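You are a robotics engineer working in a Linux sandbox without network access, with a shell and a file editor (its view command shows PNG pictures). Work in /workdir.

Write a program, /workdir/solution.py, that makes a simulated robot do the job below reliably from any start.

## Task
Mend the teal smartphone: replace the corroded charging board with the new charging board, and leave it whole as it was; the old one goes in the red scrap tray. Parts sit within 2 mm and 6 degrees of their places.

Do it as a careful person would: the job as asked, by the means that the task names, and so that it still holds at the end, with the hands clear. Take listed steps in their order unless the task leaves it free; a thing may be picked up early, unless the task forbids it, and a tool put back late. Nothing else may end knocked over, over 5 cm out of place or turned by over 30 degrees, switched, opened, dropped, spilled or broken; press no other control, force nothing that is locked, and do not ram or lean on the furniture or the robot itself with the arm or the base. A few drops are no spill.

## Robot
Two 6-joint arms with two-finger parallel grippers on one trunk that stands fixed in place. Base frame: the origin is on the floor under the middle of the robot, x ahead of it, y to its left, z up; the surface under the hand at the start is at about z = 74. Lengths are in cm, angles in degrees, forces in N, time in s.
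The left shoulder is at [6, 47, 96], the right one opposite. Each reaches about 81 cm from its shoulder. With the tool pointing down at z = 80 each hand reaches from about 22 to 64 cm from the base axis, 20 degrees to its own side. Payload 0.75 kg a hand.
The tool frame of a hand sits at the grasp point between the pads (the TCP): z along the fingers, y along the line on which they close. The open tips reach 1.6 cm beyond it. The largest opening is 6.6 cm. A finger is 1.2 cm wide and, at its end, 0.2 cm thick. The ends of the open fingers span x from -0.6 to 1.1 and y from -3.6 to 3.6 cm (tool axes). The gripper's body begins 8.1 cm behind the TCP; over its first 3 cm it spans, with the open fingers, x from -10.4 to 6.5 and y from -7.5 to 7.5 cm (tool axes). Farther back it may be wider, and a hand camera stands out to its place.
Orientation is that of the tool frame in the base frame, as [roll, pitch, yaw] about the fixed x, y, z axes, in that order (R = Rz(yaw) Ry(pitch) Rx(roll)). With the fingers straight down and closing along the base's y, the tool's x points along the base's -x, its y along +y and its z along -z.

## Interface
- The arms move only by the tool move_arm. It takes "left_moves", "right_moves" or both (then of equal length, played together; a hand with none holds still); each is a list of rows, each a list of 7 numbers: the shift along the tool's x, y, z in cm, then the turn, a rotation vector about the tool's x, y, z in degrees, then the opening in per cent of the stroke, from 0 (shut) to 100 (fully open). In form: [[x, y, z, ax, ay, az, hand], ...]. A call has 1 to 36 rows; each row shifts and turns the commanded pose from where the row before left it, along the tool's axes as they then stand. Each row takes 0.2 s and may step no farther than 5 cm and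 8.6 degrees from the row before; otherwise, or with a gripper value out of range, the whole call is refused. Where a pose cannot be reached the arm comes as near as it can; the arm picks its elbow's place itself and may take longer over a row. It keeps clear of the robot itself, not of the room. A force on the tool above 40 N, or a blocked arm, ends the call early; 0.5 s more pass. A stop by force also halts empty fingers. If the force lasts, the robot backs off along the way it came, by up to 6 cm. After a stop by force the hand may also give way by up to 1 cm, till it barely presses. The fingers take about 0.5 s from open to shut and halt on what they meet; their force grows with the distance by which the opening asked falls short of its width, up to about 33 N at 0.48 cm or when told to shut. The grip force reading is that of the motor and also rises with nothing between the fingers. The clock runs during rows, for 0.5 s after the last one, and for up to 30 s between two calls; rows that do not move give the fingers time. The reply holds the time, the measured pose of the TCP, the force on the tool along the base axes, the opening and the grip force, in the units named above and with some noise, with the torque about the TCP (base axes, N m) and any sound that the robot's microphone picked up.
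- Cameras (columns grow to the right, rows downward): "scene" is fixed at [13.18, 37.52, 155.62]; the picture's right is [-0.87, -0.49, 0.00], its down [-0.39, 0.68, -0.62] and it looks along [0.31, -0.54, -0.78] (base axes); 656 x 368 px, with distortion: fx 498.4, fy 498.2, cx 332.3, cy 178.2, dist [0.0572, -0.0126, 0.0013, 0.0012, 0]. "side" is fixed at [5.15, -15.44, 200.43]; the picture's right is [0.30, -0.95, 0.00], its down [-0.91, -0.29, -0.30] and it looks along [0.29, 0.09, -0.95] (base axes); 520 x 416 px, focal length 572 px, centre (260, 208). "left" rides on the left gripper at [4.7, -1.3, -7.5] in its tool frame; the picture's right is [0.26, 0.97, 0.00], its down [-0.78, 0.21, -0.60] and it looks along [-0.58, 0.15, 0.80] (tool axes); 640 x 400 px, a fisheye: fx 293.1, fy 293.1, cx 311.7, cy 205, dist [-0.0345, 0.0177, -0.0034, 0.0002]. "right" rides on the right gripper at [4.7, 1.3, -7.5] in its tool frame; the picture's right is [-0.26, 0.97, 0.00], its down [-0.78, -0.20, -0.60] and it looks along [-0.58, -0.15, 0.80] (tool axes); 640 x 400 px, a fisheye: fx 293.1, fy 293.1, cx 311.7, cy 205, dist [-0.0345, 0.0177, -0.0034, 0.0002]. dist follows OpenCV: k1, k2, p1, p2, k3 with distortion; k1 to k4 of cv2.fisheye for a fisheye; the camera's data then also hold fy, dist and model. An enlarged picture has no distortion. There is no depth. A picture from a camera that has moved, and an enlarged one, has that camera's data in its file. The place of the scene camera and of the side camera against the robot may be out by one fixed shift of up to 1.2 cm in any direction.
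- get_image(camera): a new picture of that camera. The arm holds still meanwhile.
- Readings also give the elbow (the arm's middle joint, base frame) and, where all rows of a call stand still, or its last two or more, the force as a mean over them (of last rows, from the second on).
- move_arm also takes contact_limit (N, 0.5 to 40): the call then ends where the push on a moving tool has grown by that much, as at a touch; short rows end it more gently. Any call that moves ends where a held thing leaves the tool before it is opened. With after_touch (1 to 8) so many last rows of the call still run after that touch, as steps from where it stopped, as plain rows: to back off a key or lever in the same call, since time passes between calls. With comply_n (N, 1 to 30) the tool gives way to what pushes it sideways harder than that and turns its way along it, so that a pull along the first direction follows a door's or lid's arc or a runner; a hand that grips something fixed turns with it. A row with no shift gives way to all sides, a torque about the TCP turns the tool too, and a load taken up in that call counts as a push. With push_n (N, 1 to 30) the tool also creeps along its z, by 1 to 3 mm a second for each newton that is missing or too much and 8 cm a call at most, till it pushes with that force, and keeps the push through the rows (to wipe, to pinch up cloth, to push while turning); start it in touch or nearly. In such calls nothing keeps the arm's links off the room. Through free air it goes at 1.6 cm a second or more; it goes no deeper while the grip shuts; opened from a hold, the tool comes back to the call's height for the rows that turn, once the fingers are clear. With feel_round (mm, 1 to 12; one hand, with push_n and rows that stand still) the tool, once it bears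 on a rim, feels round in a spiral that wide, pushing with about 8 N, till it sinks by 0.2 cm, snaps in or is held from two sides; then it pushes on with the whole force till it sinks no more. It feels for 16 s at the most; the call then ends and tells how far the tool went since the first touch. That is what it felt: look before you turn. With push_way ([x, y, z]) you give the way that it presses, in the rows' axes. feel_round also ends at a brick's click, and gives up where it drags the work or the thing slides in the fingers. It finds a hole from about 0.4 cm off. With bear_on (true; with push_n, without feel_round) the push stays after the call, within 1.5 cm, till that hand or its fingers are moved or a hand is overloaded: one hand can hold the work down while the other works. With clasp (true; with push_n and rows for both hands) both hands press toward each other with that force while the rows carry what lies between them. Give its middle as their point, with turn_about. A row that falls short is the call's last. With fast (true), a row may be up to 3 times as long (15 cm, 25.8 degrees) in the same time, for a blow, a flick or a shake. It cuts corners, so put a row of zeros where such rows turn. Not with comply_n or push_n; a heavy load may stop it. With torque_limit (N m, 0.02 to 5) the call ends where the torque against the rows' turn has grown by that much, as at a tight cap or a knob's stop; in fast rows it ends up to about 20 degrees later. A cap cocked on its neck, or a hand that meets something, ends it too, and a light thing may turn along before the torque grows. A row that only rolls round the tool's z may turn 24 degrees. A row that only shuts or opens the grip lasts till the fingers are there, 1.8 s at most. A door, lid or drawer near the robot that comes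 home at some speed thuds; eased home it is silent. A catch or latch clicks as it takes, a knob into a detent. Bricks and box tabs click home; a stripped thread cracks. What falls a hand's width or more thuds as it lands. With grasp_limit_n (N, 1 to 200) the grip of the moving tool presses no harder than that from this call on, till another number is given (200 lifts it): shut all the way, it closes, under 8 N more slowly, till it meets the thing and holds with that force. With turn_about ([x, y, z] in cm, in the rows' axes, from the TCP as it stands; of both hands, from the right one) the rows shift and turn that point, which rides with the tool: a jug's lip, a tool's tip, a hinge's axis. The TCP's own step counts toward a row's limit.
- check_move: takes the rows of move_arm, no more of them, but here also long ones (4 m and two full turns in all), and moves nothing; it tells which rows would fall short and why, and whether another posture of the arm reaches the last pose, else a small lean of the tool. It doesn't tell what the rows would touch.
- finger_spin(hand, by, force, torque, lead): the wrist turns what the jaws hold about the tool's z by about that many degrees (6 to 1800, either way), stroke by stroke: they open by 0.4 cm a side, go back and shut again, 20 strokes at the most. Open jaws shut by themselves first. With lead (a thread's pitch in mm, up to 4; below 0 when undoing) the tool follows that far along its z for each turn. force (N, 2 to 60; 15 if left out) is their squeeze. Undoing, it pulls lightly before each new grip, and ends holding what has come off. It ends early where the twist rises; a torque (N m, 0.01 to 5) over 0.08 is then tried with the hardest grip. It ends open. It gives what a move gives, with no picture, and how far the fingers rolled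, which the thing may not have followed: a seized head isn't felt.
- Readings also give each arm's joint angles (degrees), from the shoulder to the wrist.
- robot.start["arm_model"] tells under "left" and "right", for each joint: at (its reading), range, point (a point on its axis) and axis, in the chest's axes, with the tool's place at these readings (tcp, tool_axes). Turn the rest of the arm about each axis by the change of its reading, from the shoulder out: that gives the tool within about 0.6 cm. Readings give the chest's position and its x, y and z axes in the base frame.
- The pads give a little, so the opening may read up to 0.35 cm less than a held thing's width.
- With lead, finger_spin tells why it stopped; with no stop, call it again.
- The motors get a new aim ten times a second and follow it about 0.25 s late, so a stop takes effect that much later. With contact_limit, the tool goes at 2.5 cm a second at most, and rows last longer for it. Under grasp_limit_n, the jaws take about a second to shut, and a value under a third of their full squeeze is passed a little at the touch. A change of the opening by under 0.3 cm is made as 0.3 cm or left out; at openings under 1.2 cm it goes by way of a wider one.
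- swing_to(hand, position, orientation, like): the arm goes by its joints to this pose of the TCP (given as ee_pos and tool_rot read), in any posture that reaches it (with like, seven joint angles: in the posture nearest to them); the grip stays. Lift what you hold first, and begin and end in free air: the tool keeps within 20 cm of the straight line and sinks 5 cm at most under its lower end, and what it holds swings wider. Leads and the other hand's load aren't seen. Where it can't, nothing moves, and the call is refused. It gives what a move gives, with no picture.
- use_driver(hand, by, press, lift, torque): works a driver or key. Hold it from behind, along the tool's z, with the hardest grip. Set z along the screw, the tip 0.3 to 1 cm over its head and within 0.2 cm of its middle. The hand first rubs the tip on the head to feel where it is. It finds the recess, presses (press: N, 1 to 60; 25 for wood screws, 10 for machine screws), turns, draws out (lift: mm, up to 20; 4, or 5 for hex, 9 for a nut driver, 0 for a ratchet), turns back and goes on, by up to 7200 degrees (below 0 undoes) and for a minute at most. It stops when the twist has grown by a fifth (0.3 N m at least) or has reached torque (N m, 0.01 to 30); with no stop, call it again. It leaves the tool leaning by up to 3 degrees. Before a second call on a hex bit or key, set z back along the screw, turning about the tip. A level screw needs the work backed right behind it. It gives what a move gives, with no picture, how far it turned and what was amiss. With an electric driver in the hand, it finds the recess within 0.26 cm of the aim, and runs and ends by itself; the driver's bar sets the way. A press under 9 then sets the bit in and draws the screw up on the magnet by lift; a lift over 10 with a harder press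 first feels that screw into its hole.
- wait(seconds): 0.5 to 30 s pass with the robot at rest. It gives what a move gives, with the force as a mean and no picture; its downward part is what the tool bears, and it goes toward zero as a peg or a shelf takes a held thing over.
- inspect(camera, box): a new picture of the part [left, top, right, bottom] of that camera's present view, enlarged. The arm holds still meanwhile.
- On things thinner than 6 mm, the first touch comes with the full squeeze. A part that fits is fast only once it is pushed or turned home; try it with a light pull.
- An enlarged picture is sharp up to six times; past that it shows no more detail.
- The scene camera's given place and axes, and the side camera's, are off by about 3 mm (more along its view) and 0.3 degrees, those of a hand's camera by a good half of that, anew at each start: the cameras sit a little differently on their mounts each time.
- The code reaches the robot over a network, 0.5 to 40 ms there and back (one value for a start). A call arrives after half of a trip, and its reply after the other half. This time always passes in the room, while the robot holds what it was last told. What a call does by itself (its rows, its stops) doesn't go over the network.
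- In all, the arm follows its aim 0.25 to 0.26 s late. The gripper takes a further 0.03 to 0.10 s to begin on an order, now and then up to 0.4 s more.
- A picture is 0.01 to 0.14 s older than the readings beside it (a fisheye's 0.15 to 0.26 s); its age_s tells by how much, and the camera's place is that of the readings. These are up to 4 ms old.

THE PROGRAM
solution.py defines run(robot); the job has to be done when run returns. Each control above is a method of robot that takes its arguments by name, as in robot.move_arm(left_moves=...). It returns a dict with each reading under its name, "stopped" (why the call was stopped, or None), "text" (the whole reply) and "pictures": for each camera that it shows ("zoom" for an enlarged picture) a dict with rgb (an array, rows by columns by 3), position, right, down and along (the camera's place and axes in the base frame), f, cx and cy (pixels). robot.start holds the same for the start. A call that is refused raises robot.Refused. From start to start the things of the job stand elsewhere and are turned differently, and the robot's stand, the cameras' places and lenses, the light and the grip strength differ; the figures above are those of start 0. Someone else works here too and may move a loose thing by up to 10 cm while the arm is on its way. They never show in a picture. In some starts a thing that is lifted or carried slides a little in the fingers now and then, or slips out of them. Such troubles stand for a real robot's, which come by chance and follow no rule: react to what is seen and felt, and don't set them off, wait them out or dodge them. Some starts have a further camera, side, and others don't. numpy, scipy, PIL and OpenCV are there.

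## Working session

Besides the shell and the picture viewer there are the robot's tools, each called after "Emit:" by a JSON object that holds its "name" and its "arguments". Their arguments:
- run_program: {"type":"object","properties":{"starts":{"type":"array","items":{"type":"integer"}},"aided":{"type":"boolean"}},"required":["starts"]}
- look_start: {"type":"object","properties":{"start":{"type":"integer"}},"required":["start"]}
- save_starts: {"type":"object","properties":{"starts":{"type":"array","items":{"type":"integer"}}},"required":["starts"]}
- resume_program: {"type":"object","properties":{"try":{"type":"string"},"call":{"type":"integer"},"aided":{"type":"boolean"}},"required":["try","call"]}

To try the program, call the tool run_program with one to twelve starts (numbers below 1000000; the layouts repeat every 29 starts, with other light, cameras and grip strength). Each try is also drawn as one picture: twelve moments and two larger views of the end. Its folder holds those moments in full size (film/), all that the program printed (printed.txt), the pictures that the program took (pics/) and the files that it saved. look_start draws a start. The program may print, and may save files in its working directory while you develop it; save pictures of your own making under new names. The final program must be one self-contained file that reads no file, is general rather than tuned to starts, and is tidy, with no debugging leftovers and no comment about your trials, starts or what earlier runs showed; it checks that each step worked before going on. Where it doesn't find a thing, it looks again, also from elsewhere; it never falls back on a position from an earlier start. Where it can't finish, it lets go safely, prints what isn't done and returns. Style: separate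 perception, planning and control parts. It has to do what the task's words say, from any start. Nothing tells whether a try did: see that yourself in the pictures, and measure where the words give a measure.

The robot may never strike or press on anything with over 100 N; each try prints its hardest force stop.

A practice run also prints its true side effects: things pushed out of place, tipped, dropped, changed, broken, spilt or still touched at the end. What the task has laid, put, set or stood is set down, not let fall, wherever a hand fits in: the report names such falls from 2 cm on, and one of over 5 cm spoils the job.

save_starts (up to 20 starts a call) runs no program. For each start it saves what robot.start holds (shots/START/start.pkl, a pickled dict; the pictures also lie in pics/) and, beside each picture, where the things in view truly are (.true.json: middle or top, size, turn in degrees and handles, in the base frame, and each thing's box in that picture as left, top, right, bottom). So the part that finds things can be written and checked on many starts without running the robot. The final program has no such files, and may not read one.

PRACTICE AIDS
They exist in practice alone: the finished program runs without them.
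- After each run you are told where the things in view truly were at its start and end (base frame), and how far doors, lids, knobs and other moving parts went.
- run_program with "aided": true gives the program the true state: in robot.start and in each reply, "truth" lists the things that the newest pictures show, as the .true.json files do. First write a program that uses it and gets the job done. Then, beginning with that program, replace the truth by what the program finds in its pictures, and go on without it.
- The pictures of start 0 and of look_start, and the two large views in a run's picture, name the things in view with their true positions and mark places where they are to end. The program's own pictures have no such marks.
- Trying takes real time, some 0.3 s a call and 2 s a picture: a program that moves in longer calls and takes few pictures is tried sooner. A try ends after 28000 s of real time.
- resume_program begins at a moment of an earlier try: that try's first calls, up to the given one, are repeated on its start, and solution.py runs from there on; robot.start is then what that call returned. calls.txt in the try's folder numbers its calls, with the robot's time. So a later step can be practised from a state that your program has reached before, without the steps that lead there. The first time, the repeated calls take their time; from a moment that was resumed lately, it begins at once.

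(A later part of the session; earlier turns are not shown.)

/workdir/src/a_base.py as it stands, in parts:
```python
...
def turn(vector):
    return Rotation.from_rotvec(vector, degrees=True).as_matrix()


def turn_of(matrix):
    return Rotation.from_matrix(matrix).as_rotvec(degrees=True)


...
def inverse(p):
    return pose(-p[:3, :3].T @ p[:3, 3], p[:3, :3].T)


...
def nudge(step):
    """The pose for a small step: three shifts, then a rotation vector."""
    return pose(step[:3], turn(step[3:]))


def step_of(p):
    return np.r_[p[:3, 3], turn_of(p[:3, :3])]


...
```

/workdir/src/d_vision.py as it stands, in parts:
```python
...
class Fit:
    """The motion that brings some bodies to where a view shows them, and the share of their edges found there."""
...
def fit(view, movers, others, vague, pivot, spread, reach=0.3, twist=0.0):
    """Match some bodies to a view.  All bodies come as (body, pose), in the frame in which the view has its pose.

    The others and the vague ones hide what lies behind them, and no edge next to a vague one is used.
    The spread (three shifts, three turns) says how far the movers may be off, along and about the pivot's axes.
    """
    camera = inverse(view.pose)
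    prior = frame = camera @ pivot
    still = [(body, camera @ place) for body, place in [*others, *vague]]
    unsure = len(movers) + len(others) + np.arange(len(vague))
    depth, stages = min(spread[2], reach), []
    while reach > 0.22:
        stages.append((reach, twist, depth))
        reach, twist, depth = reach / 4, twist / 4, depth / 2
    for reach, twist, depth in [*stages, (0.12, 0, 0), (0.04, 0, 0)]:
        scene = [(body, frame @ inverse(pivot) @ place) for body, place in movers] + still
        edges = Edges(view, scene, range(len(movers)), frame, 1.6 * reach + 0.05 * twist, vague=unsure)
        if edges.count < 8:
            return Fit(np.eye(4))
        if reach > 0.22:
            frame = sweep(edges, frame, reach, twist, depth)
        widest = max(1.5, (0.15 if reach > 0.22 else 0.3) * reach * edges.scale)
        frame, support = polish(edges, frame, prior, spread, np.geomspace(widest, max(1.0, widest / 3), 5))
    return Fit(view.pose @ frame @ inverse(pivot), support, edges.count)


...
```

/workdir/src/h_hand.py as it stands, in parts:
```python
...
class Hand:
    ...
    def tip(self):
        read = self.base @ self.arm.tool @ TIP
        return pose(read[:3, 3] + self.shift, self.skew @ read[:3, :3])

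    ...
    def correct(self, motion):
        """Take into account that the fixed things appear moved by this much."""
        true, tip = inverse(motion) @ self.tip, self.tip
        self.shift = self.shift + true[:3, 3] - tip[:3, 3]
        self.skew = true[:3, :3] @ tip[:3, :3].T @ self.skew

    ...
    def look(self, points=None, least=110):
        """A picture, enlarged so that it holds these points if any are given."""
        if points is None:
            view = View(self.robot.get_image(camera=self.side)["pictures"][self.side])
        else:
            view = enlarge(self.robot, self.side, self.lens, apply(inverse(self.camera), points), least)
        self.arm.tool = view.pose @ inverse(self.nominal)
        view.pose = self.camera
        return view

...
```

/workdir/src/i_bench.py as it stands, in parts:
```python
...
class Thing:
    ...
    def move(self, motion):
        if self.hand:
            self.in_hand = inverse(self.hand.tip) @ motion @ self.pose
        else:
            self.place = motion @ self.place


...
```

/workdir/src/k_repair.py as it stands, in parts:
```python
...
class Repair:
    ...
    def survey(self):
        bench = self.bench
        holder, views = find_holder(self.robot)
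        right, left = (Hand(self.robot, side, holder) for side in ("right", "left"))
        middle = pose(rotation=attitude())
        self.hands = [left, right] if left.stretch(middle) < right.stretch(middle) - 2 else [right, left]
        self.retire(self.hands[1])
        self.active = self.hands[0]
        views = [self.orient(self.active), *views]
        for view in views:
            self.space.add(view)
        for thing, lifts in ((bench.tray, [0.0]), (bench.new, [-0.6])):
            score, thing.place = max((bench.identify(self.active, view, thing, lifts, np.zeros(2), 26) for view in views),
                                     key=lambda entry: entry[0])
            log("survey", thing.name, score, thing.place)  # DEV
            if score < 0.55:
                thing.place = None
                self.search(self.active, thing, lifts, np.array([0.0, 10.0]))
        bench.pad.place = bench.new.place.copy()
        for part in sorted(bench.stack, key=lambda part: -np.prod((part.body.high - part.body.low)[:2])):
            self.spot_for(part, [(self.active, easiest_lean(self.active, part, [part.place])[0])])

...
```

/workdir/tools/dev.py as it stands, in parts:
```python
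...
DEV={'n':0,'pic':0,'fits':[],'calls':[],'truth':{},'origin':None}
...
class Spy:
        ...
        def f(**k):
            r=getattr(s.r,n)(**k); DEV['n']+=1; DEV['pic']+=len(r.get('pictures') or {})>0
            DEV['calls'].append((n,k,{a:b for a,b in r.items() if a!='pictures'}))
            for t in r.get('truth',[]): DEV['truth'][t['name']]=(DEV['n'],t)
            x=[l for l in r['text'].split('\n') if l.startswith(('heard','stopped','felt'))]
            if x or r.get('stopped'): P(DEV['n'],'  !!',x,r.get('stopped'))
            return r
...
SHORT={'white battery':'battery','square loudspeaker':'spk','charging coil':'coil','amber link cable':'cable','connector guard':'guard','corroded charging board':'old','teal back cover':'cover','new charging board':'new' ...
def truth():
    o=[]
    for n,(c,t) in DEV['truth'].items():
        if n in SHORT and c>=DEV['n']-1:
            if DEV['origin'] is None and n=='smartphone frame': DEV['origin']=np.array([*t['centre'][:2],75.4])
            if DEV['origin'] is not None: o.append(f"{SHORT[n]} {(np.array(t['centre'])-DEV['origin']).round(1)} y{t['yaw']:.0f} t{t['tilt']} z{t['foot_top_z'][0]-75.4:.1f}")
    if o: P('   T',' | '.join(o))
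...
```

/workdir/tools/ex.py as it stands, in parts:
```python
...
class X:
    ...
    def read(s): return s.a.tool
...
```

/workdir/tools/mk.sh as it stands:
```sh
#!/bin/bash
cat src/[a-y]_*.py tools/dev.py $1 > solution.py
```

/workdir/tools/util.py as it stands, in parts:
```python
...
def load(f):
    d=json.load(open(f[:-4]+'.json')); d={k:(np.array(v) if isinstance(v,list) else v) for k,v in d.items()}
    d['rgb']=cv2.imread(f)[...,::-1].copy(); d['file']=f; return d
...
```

View /workdir/view/b.png

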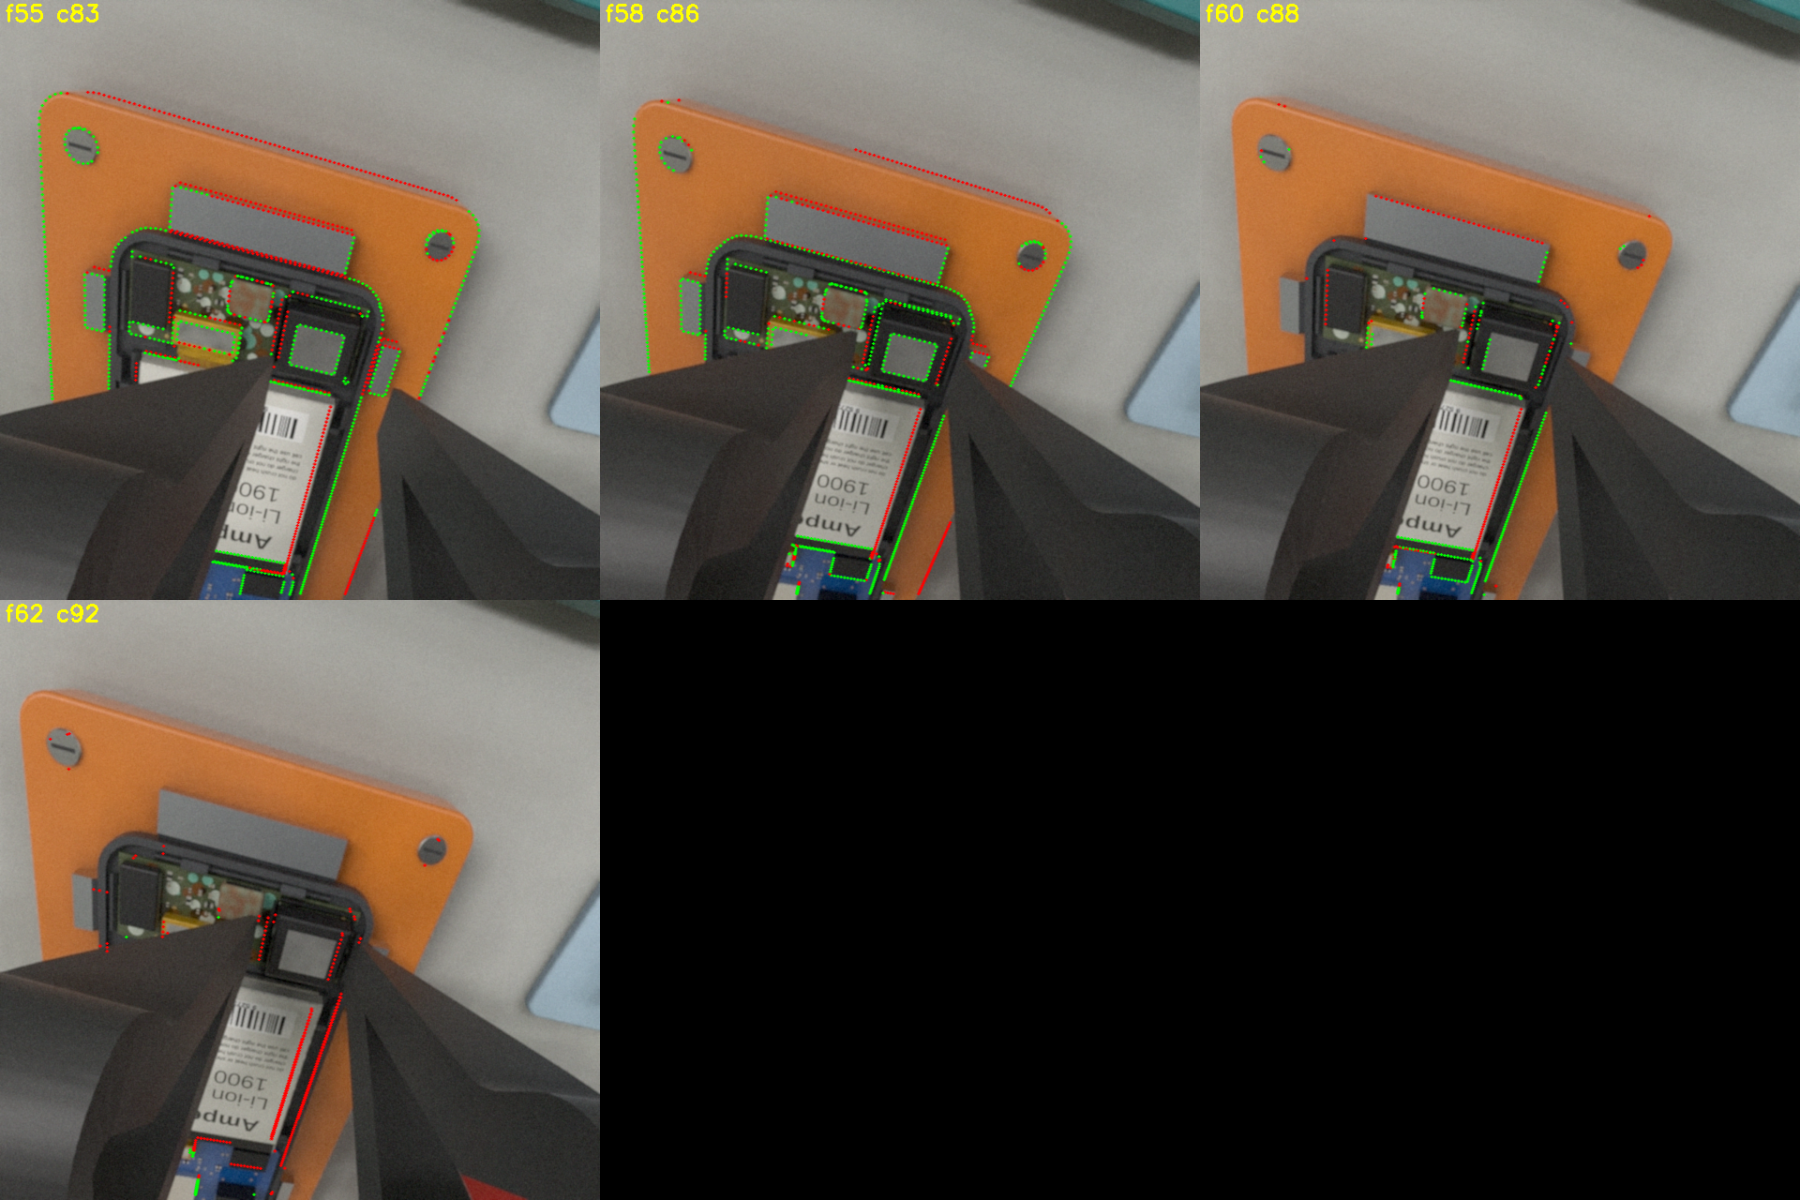

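View /workdir/view/a.png

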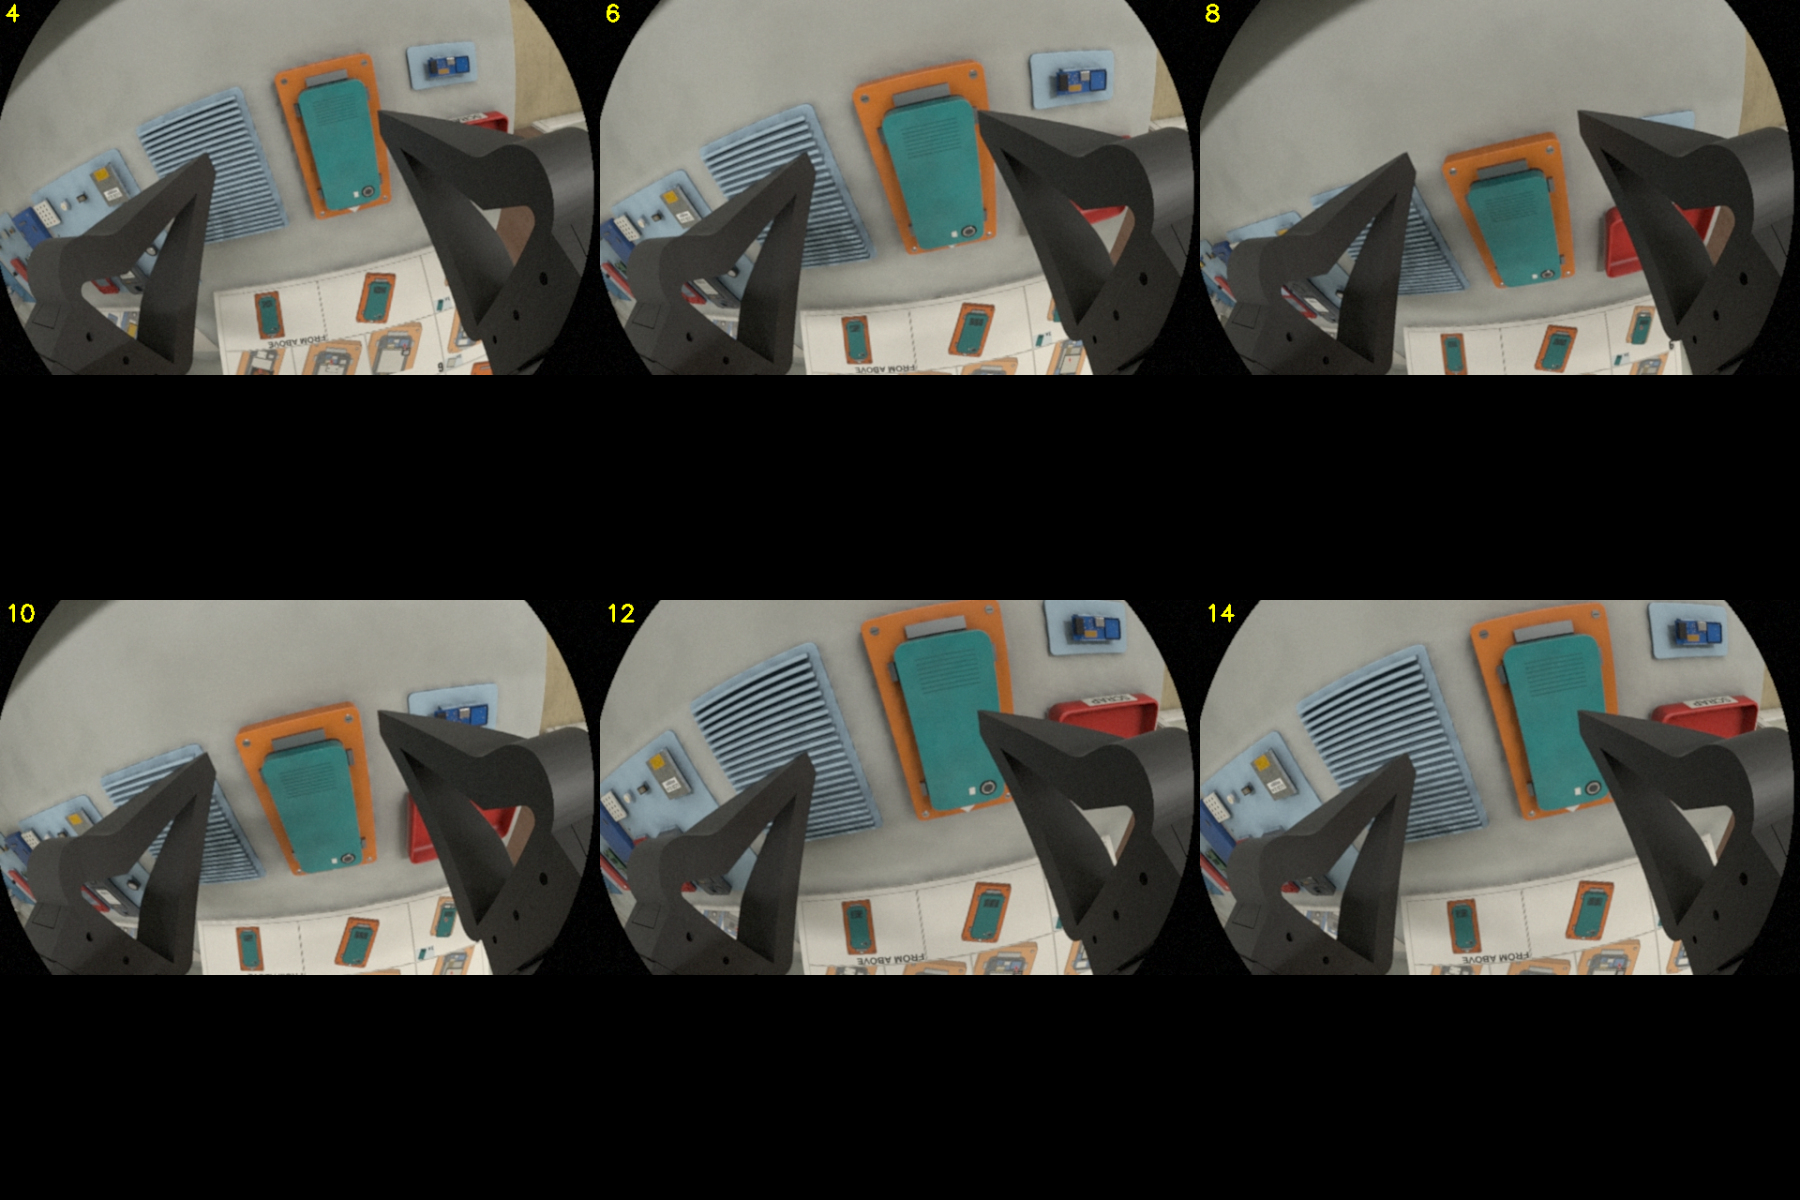

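```bash
cd /workdir && python3 - <<'EOF'
import pickle,numpy as np
D=pickle.load(open('runs/021_start1/dev.pkl','rb'))
print([f"{np.abs(f['pose'][:3,:3].T@f['pose'][:3,:3]-np.eye(3)).max():.0e}" for f in D['fits'][36:]])
p='src/a_base.py';s=open(p).read()
s=s.replace('''def step_of(p):''','''def rigid(p):
    """The same pose, rid of the rounding errors that would grow from one correction to the next."""
    return nudge(step_of(p))


def step_of(p):''')
open(p,'w').write(s)
p='src/d_vision.py';s=open(p).read()
s=s.replace("return Fit(view.pose @ frame @ inverse(pivot), support","return Fit(rigid(view.pose @ frame @ inverse(pivot)), support")
open(p,'w').write(s)
p='src/h_hand.py';s=open(p).read()
s=s.replace("self.skew = true[:3, :3] @ tip[:3, :3].T @ self.skew","self.skew = turn(turn_of(true[:3, :3] @ tip[:3, :3].T @ self.skew))")
s=s.replace("self.arm.tool = view.pose @ inverse(self.nominal)","self.arm.tool = rigid(view.pose @ inverse(self.nominal))")
open(p,'w').write(s)
p='src/i_bench.py';s=open(p).read()
s=s.replace("self.in_hand = inverse(self.hand.tip) @ motion @ self.pose","self.in_hand = rigid(inverse(self.hand.tip) @ motion @ self.pose)")
s=s.replace("self.place = motion @ self.place","self.place = rigid(motion @ self.place)")
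open(p,'w').write(s)
p='src/k_repair.py';s=open(p).read()
s=s.replace("if score < 0.55:","if score < 0.45:")
open(p,'w').write(s)
p='tools/dev.py';s=open(p).read()
s=s.replace("""o.append(f"{SHORT[n]} {(np.array(t['centre'])-DEV['origin']).round(1)} y{t['yaw']:.0f} t{t['tilt']} z{t['foot_top_z'][0]-75.4:.1f}")""",
"""
                x=f"{SHORT[n]} {','.join('%g'%v for v in (np.array(t['centre'])-DEV['origin']).round(1)+0)} y{t['yaw']+90:.0f} t{t['tilt']} z{t['foot_top_z'][0]-75.4:.1f}"
                if SEEN.get(n)!=x: o.append(x)
                SEEN[n]=x""").replace("def truth():","SEEN={}\ndef truth():")
open(p,'w').write(s)
EOF
grep -n "SEEN" -B3 tools/dev.py | head -30; tools/mk.sh; python3 -c "import solution"
```

```text
['7e-13', '3e-12', '2e-11', '8e-11', '5e-10', '4e-10', '2e-09', '2e-09', '1e-08', '1e-08', '5e-08', '5e-08', '3e-07', '3e-07', '3e-07', '1e-06', '7e-06', '4e-05', '2e-04', '2e-04', '2e-04', '8e-04', '8e-04', '4e-03', '4e-03', '2e-02', '2e-02', '2e-02']
41-class Upk(pickle.Unpickler):
42-    def persistent_load(s,k): return s.robot if k=='ROBOT' else globals()[k]
43-SHORT={'white battery':'battery','square loudspeaker':'spk','charging coil':'coil','amber link cable':'cable','connector guard':'guard','corroded charging board':'old','teal back cover':'cover','new charging board':'new','smartphone frame':'frame','red scrap tray':'tray'}
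44:SEEN={}
--
49-            if DEV['origin'] is None and n=='smartphone frame': DEV['origin']=np.array([*t['centre'][:2],75.4])
50-            if DEV['origin'] is not None: 
51-                x=f"{SHORT[n]} {','.join('%g'%v for v in (np.array(t['centre'])-DEV['origin']).round(1)+0)} y{t['yaw']+90:.0f} t{t['tilt']} z{t['foot_top_z'][0]-75.4:.1f}"
52:                if SEEN.get(n)!=x: o.append(x)
53:                SEEN[n]=x
```

Emit:
{"name": "run_program", "arguments": {"starts": [1,2,4,5], "aided": true}}

```text
start 1: the program ran to its end; ended at 245 s after 215 calls; force stops 0; side effects: sp board is still touched; picture: runs/022_start1/film.png
truly, at the start (base frame, cm): new charging board middle [38.0, 18.0, 75.3], turned -90.0 degrees; smartphone frame middle [43.8, 5.5, 76.0], turned -90.0 degrees; teal back cover middle [43.8, 5.5, 76.3], turned -90.0 degrees; scrap top [48.5, 19.5, 74.4], turned -90.0 degrees; red scrap tray middle [48.5, 19.5, 75.1], turned -90.0 degrees; display module middle [40.5, -21.2, 75.3], turned -90.0 degrees; smartphone leaflet middle [71.0, 5.8, 87.3], turned -89.0 degrees; earpiece capsule middle [40.5, -27.3, 75.3], turned -90.0 degrees; round loudspeaker middle [51.0, -21.2, 75.4], turned -90.0 degrees
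truly, at the end (base frame, cm): new charging board middle [38.7, 5.6, 76.2], turned -90.0 degrees; smartphone frame middle [43.8, 5.5, 76.0], turned -90.0 degrees; amber link cable middle [28.1, -3.3, 74.2], turned -91.0 degrees; teal back cover middle [29.5, 5.3, 74.5], turned 0.0 degrees; corroded charging board middle [48.3, 20.0, 74.6], turned -90.0 degrees; scrap top [48.5, 19.5, 74.4], turned -90.0 degrees; red scrap tray middle [48.5, 19.5, 75.1], turned -90.0 degrees; rubber keypad middle [40.5, -38.0, 75.4], turned -90.0 degrees; white torch lamp middle [40.5, -32.0, 75.4], turned -90.0 degrees; earpiece capsule middle [40.5, -27.3, 75.3], turned -90.0 degrees; display module middle [40.5, -21.2, 75.3], turned -90.0 degrees; round loudspeaker middle [51.0, -21.2, 75.4], turned -90.0 degrees; front housing middle [53.0, -38.0, 75.6], turned -90.0 degrees; grey chassis middle [53.0, -29.0, 75.7], turned -90.0 degrees; smartphone leaflet middle [71.0, 5.8, 87.3], turned -89.0 degrees; green main board middle [53.0, -58.0, 75.3], turned -90.0 degrees
FAILED Trouble('the holder is not to be seen')

start 2: the program ran to its end; ended at 144 s after 110 calls; force stops 0; side effects: sp frame is still touched; picture: runs/022_start2/film.png
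truly, at the start (base frame, cm): new charging board middle [38.0, 13.0, 75.3], turned -90.0 degrees; smartphone frame middle [43.8, 0.5, 76.0], turned -90.0 degrees; teal back cover middle [43.8, 0.5, 76.3], turned -90.0 degrees; scrap top [48.5, 14.5, 74.4], turned -90.0 degrees; display module middle [40.5, -26.2, 75.3], turned -90.0 degrees; red scrap tray middle [48.5, 14.5, 75.1], turned -90.0 degrees; earpiece capsule middle [40.5, -32.3, 75.3], turned -90.0 degrees; round loudspeaker middle [51.0, -26.2, 75.4], turned -90.0 degrees; white torch lamp middle [40.5, -37.0, 75.4], turned -90.0 degrees; grey chassis middle [53.0, -34.0, 75.7], turned -90.0 degrees; rubber keypad middle [40.5, -43.0, 75.4], turned -90.0 degrees; smartphone leaflet middle [72.2, -1.3, 87.3], turned -91.0 degrees
truly, at the end (base frame, cm): new charging board middle [38.0, 13.0, 75.3], turned -90.0 degrees; white battery middle [42.9, 0.5, 76.0], turned -90.0 degrees; square loudspeaker middle [26.4, -10.2, 74.4], turned -1.0 degrees; charging coil middle [27.7, 10.2, 74.3], turned 0.0 degrees; smartphone frame middle [43.8, 0.5, 76.0], turned -90.0 degrees; amber link cable middle [42.9, -0.3, 75.9], turned -90.0 degrees; connector guard middle [26.1, -7.8, 74.2], turned -91.0 degrees; teal back cover middle [29.8, 1.0, 74.5], turned -1.0 degrees; corroded charging board middle [38.8, 0.5, 75.9], turned -89.0 degrees; scrap top [48.5, 14.5, 74.4], turned -90.0 degrees; red scrap tray middle [48.5, 14.5, 75.1], turned -90.0 degrees; display module middle [40.5, -26.2, 75.3], turned -90.0 degrees; round loudspeaker middle [51.0, -26.2, 75.4], turned -90.0 degrees; smartphone leaflet middle [72.2, -1.3, 87.3], turned -91.0 degrees; earpiece capsule middle [40.5, -32.3, 75.3], turned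 -90.0 degrees; grey chassis middle [53.0, -34.0, 75.7], turned -90.0 degrees
FAILED Trouble('the fingers did not close on the battery')

start 4: the program ran to its end; ended at 219 s after 184 calls; force stops 0; side effects: none; picture: runs/022_start4/film.png
truly, at the start (base frame, cm): new charging board middle [38.0, 8.0, 75.3], turned -90.0 degrees; smartphone frame middle [43.8, -4.5, 76.0], turned -90.0 degrees; teal back cover middle [43.8, -4.5, 76.3], turned -90.0 degrees; scrap top [30.1, 4.9, 74.4], turned 100.0 degrees; display module middle [40.5, -31.2, 75.3], turned -90.0 degrees; round loudspeaker middle [51.0, -31.2, 75.4], turned -90.0 degrees; earpiece capsule middle [40.5, -37.3, 75.3], turned -90.0 degrees; red scrap tray middle [30.1, 4.9, 75.1], turned 100.0 degrees; white torch lamp middle [40.5, -42.0, 75.4], turned -90.0 degrees; grey chassis middle [53.0, -39.0, 75.7], turned -90.0 degrees; smartphone leaflet middle [70.7, -6.4, 87.3], turned -85.0 degrees; rubber keypad middle [40.5, -48.0, 75.4], turned -90.0 degrees; front housing middle [53.0, -48.0, 75.6], turned -90.0 degrees
truly, at the end (base frame, cm): new charging board middle [38.0, 8.0, 75.3], turned -90.0 degrees; white battery middle [31.5, -20.9, 74.2], turned -89.0 degrees; square loudspeaker middle [30.3, -31.1, 74.4], turned -90.0 degrees; charging coil middle [25.4, -20.7, 74.3], turned -92.0 degrees; smartphone frame middle [43.8, -4.5, 76.0], turned -90.0 degrees; amber link cable middle [30.5, -26.9, 74.2], turned -89.0 degrees; connector guard middle [33.6, -30.7, 74.2], turned -90.0 degrees; teal back cover middle [29.0, -10.5, 74.5], turned 0.0 degrees; corroded charging board middle [30.3, 5.0, 74.6], turned -90.0 degrees; scrap top [30.1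, 4.9, 74.4], turned 100.0 degrees; red scrap tray middle [30.1, 4.9, 75.1], turned 100.0 degrees; display module middle [40.5, -31.2, 75.3], turned -90.0 degrees; round loudspeaker middle [51.0, -31.2, 75.4], turned -90.0 degrees; smartphone leaflet middle [70.7, -6.4, 87.3], turned -85.0 degrees; earpiece capsule middle [40.5, -37.3, 75.3], turned -90.0 degrees
FAILED Trouble('there is no room on the bench for the new board')

start 5: the program ran to its end; ended at 306 s after 271 calls; force stops 0; side effects: none; picture: runs/022_start5/film.png
truly, at the start (base frame, cm): new charging board middle [43.0, 8.0, 75.3], turned -90.0 degrees; smartphone frame middle [48.8, -4.5, 76.0], turned -90.0 degrees; teal back cover middle [48.8, -4.5, 76.3], turned -90.0 degrees; scrap top [53.5, 9.5, 74.4], turned -90.0 degrees; red scrap tray middle [53.5, 9.5, 75.1], turned -90.0 degrees; display module middle [45.5, -31.2, 75.3], turned -90.0 degrees; earpiece capsule middle [45.5, -37.3, 75.3], turned -90.0 degrees; round loudspeaker middle [56.0, -31.2, 75.4], turned -90.0 degrees; white torch lamp middle [45.5, -42.0, 75.4], turned -90.0 degrees
truly, at the end (base frame, cm): new charging board middle [43.8, -4.5, 75.9], turned -90.0 degrees; white battery middle [35.5, -12.0, 74.2], turned -92.0 degrees; square loudspeaker middle [31.0, -14.6, 74.4], turned -89.0 degrees; charging coil middle [34.7, 3.5, 74.3], turned -90.0 degrees; smartphone frame middle [48.8, -4.5, 76.0], turned -90.0 degrees; amber link cable middle [27.5, -10.4, 74.2], turned -89.0 degrees; connector guard middle [30.0, 1.2, 74.2], turned -90.0 degrees; teal back cover middle [31.8, -4.4, 74.5], turned -89.0 degrees; corroded charging board middle [54.1, 10.3, 74.6], turned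 -120.0 degrees; scrap top [53.4, 9.5, 74.4], turned -90.0 degrees; display module middle [45.5, -31.2, 75.3], turned -90.0 degrees; red scrap tray middle [53.4, 9.5, 75.1], turned -90.0 degrees; earpiece capsule middle [45.5, -37.3, 75.3], turned -90.0 degrees; round loudspeaker middle [56.0, -31.2, 75.4], turned -90.0 degrees; white torch lamp middle [45.5, -42.0, 75.4], turned -90.0 degrees; grey chassis middle [58.0, -39.0, 75.7], turned -90.0 degrees
FAILED Trouble('the fingers did not close on the link cable')
```

```bash
cd /workdir; cat > tools/lg.sh <<'EOF'
#!/bin/bash
# lg.sh RUN FROMSTEP [TOSTEP] : log of the steps
awk -v a="$2" -v b="${3:-99}" '/^=====/{on=($2>=a && $2<=b)} on' /workdir/runs/$1*/out.txt | grep -v "^ *File\|~~~\|^    [a-z]\|Traceback\|^$" | sed 's/  */ /g;s/\[ /[/g;s/ \]/]/g' | cut -c1-${W:-190}
EOF
chmod +x tools/lg.sh; tools/lg.sh 022_start5 4 | grep -v "fit#.* [01]\.[6-9]\| 1\.00/"
```

```text
===== 4 take out the loudspeaker call 81 real 183 cpu 27
87 pick loudspeaker 0.75 [0.16 0.06 -0.8] | r tip [-5.15 1.61 1.66] F [-6. -7. 5.] gap 2.18 off [0.4 0.4]
90 pick loudspeaker 0.75 [-0.05 0.01 -0.69] | r tip [-4.94 1.56 1.54] F [6. 7. -4.] gap 2.18 off [-1.1 0.2]
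94 pick loudspeaker 0.0 [-0.1 0.15 -0.07] | r tip [-4.89 1.7 0.93] F [6. 8. 2.] gap 2.18 off [-0.1 0.2]
95 grip | r tip [-4.85 1.64 0.93] F [-6. -7. 1.] gap 1.4 off [-0.2 0.3]
96 lift 0.45 | r tip [-4.88 1.51 1.37] F [11. 14. -8.] gap 1.4 off [-2.2 0.3]
97 lift 1.0 | r tip [-4.94 1.45 1.71] F [1. 1. -7.] gap 1.4 off [-2.3 0.]
102 set loudspeaker | r tip [-17.56 -10.22 -1.] F [-0. 2. 8.] gap 1.4 off [1.1 0.6]
106 lies loudspeaker [-17.66 -10.22 -1.27] -0.08 0.68
 T spk -17.8,-10.1,-1 y1 t0 z-1.4
===== 5 take out the battery call 106 real 217 cpu 28
112 fit#69 BATTERY r0.1 0.57/267 [-0. -0.01 0.01] [-0.1 -0.2 0.1] 0.0s
112 pick battery 0.76 [-0.03 0.14 -0.77] | r tip [-0.87 0.06 1.5] F [4. 3. 6.] gap 5.2 off [0.1 1.1]
114 pick battery 0.76 [-0.04 -0. -0.74] | r tip [-0.86 -0.09 1.47] F [10. 9. -3.] gap 5.2 off [-1.4 0.9]
118 fit#73 BATTERY r0.1 0.56/267 [-0. -0.01 0.01] [-0.1 -0.1 -0.1] 0.0s
118 pick battery 0.0 [0. -0.03 0.07] | r tip [-0.9 -0.13 0.67] F [9. 8. -4.] gap 5.2 off [-1.5 0.3]
119 grip | r tip [-0.88 -0.1 0.69] F [19. 20. -0.] gap 4.34 off [-1.3 0.]
120 lift 0.45 | r tip [-0.97 -0.23 0.96] F [5. 6. -9.] gap 4.34 off [-2.4 0.2]
121 lift 1.0 | r tip [-0.95 -0.23 1.56] F [8. 8. -8.] gap 4.34 off [-2.3 0.1]
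126 set battery | r tip [-13.12 -7.58 -1.19] F [-2. -1. 12.] gap 4.32 off [0.9 0.3]
130 lies battery [-13.22 -7.65 -1.14] -1.94 1.22
 T battery -13.3,-7.5,-1.2 y-2 t0 z-1.4
===== 6 take out the link cable call 130 real 250 cpu 30
137 pick link cable 0.71 [-0.05 0.12 -0.76] | r tip [2.7 -0.68 1.4] F [-3. -3. 4.] gap 2.24 off [0.1 0.9]
139 pick link cable 0.71 [0.01 0.03 -0.72] | r tip [2.64 -0.77 1.35] F [3. 1. -2.] gap 2.24 off [-1.1 0.9]
143 pick link cable 0.0 [-0.01 0.1 -0.07] | r tip [2.66 -0.7 0.7] F [8. 8. 4.] gap 2.24 off [-0.3 0.9]
144 grip | r tip [2.72 -0.8 0.74] F [-6. -6. 2.] gap 1.28 off [-0.3 0.8]
145 !! ['heard: pop'] None
145 lift 0.45 | r tip [2.66 -0.87 0.85] F [12. 9. -8.] gap 1.28 off [-2.3 0.4]
146 lift 1.0 | r tip [2.57 -1.04 1.24] F [-1. -0. -9.] gap 1.28 off [-2.7 0.9]
147 lift 2.0 | r tip [2.58 -1.02 2.25] F [1. -0. -9.] gap 1.28 off [-2.7 1.]
151 set link cable | r tip [-17.49 -6.1 -0.92] F [-0. 1. 10.] gap 1.28 off [1.1 0.5]
155 lies link cable [-21.4 -6.08 -0.85] -0.32 0.83
 T cable -21.3,-5.9,-1.2 y1 t0 z-1.4
===== 7 put the corroded board in the scrap tray call 155 real 285 cpu 31
155 spot corroded board [-20.5 9.5 -1.16] -90.0 [0, 10]
161 pick corroded board 0.68 [0.07 0.06 -0.53] | r tip [-5.31 -1.95 1.07] F [-1. -2. -7.] gap 1.48 off [-2. 0.4]
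163 pick corroded board 0.68 [0.07 0.05 -0.63] | r tip [-5.31 -1.95 1.17] F [-2. -1. -7.] gap 1.48 off [-2.1 0.4]
167 pick corroded board 0.0 [-0.04 0.08 -0.05] | r tip [-5.21 -1.92 0.59] F [6. 6. 3.] gap 1.48 off [-0.1 0.7]
168 grip | r tip [-5.24 -1.94 0.57] F [0. 1. 2.] gap 0.64 off [-0.2 0.7]
169 lift 0.45 | r tip [-5.21 -1.95 1.09] F [19. 19. -6.] gap 0.64 off [-2.1 0.6]
170 lift 1.0 | r tip [-5.16 -1.94 1.57] F [12. 14. -8.] gap 0.64 off [-2. 0.2]
175 set corroded board | r tip [-22.39 9.75 -0.98] F [-1. -1. 9.] gap 0.64 off [1. 0.5]
179 lies corroded board [-20.16 9.66 -0.96] -89.22 0.18
190 pick corroded board 0.68 [0.08 -0. -0.6] | l tip [-22.01 10.13 -0.27] F [-1. 3. 6.] gap 2.08 off [0.9 0.2]
192 pick corroded board 0.68 [-0.01 -0. -0.65] | l tip [-22.04 10.07 -0.21] F [-0. 2. -4.] gap 2.08 off [-0.6 -0.3]
194 pick corroded board 0.0 [0.01 -0.03 -0.04] | l tip [-22.04 10.13 -0.87] F [-0. -0. 6.] gap 2.08 off [0.9 0.3]
195 grip | l tip [-21.98 10.14 -0.91] F [1. 2. 6.] gap 0.64 off [0.8 0.3]
196 lift 0.45 | l tip [-22.04 10.27 -0.65] F [0. -3. -10.] gap 0.64 off [-1.7 0.1]
197 lift 1.0 | l tip [-22.02 10.23 -0.05] F [3. -3. -10.] gap 0.64 off [-1.6 0.1]
203 set corroded board | l tip [4.27 13.33 -0.54] F [8. -7. 7.] gap 0.64 off [0.9 0.3]
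207 lies corroded board [5.51 15.1 -0.58] -29.97 0.77
 T tray 4.6,14,-0.3 y0 t0 z-1.4 | old 5.3,14.8,-0.8 y-30 t0 z-1.0
===== 8 fit the new board call 207 real 368 cpu 34
207 spot new board [-22.75 8. -1.16] 0.0 [0, 0]
212 pick new board 0.68 [0.07 0.07 -0.68] | l tip [-5.97 10.71 0.6] F [-10. 8. 5.] gap 2.24 off [0.4 0.5]
214 pick new board 0.68 [-0.02 -0.03 -0.67] | l tip [-5.89 10.62 0.6] F [9. -9. -2.] gap 2.24 off [-1. 0.3]
218 pick new board 0.0 [0.04 0.06 -0.06] | l tip [-5.93 10.7 -0.01] F [-16. 16. 4.] gap 2.24 off [0.5 0.3]
219 grip | l tip [-5.91 10.69 -0.03] F [-10. 12. 4.] gap 0.64 off [0.5 0.3]
220 lift 0.45 | l tip [-5.9 10.62 0.15] F [8. -9. -9.] gap 0.64 off [-2.2 0.3]
221 lift 1.0 | l tip [-5.96 10.7 0.73] F [4. -4. -8.] gap 0.64 off [-2.1 0.2]
226 set new board | l tip [-22.9 6.02 -1.11] F [-3. 6. 11.] gap 0.64 off [1.3 0.1]
230 lies new board [-22.71 8.3 -1.01] -0.01 0.35
239 pick new board 0.68 [0.08 0.06 -0.7] | r tip [-22.95 6.28 -0.32] F [2. 4. 1.] gap 2.16 off [-0.1 0.3]
241 pick new board 0.68 [0.09 0.02 -0.7] | r tip [-22.96 6.24 -0.33] F [-5. -10. -1.] gap 2.16 off [-0.4 0.1]
243 pick new board 0.0 [-0.03 0.08 0.01] | r tip [-22.84 6.31 -1.06] F [1. 3. 5.] gap 2.16 off [0.5 0.4]
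244 grip | r tip [-22.83 6.24 -1.07] F [-0. 0. 7.] gap 0.64 off [0.5 0.4]
245 lift 0.45 | r tip [-22.88 6.15 -0.65] F [4. 11. -8.] gap 0.64 off [-2.1 0.3]
246 lift 1.0 | r tip [-22.88 6.11 -0.23] F [4. 8. -8.] gap 0.64 off [-2.2 0.2]
250 seat new board [0. -0.08 1.44] 0.08 [-0.02 -0.01 0.03 0.11 -0.23 0.27] | r tip [-5.17 -2.1 1.92] F [-15. -15. 3.] gap 0.64 off [0.3 0.2]
252 seat new board [-0.05 0.11 0.75] 0.13 [-0.02 -0.01 0.02 0.17 -0.3 0.28] | r tip [-5.22 -1.92 1.22] F [1. 1. 4.] gap 0.64 off [0.2 0.8]
255 seat new board [-0.03 0.04 0.36] 0.05 [-0.02 -0. 0.02 0.18 -0.36 0.31] | r tip [-5.21 -1.98 0.83] F [-10. -12. 3.] gap 0.64 off [0.2 0.2]
259 check new board True [-0.01 0.03 0.04] [-0.16 0.7 0.12]
 T new -5,0,0.5 y0 t0 z0.3
===== 9 fit the link cable call 259 real 442 cpu 37
265 pick link cable 0.71 [0.16 -0.05 -0.68] | r tip [-18.01 -6.47 -0.46] F [-4. -5. 7.] gap 2.8 off [0.8 -0.1]
267 pick link cable 0.71 [0.02 0.09 -0.77] | r tip [-17.87 -6.34 -0.37] F [-5. -8. 5.] gap 2.8 off [0.6 -0.3]
270 pick link cable 0.0 [0.13 -0.04 0.06] | r tip [-17.94 -6.42 -1.21] F [-2. -5. -2.] gap 2.8 off [-0.4 -0.1]
271 grip | r tip [-17.91 -6.46 -1.17] F [-4. -5. -2.] gap 0.0 off [-0.4 -0.1]
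<run_path>.Trouble: the fingers did not close on the link cable
```

```bash
cd /workdir && tools/lg.sh 022_start5 6 9 | grep "CABLE"; grep -n "fit#" runs/022_start5/out.txt | tail -5 >/dev/null; python3 - <<'EOF'
import pickle
D=pickle.load(open('/workdir/runs/022_start5/dev.pkl','rb'))
print([(i,f['call'],f['movers'][0][0]) for i,f in enumerate(D['fits']) if f['call'] in (155,250,255,259,262,265,267,270) or f['call']>259])
EOF
```

```text
155 fit#79 CABLE r0.7 0.85/191 [-0.23 0.03 0.28] [-0.1 0.1 -0.4] 0.1s
265 fit#119 CABLE r0.3 0.81/228 [0.11 0.09 -0.02] [-0. -0. -0.2] 0.1s
267 fit#120 CABLE r0.3 0.85/220 [0.01 -0.02 -0.] [-0. 0. 0.] 0.1s
270 fit#121 CABLE r0.3 0.75/232 [0.04 0.05 -0.01] [-0. -0. -0.1] 0.1s
[(79, 155, 'CABLE'), (107, 250, 'HOLDER'), (108, 250, 'FRAME'), (109, 250, 'NEW_BOARD'), (113, 255, 'HOLDER'), (114, 255, 'FRAME'), (115, 255, 'NEW_BOARD'), (116, 259, 'HOLDER'), (117, 259, 'NEW_BOARD'), (118, 262, 'CABLE'), (119, 265, 'CABLE'), (120, 267, 'CABLE'), (121, 270, 'CABLE')]
```

```bash
cd /workdir && python3 tools/pv.py 022_start5 f79 f118 f121 f109 f115 f117
```

```text
(no output)
```

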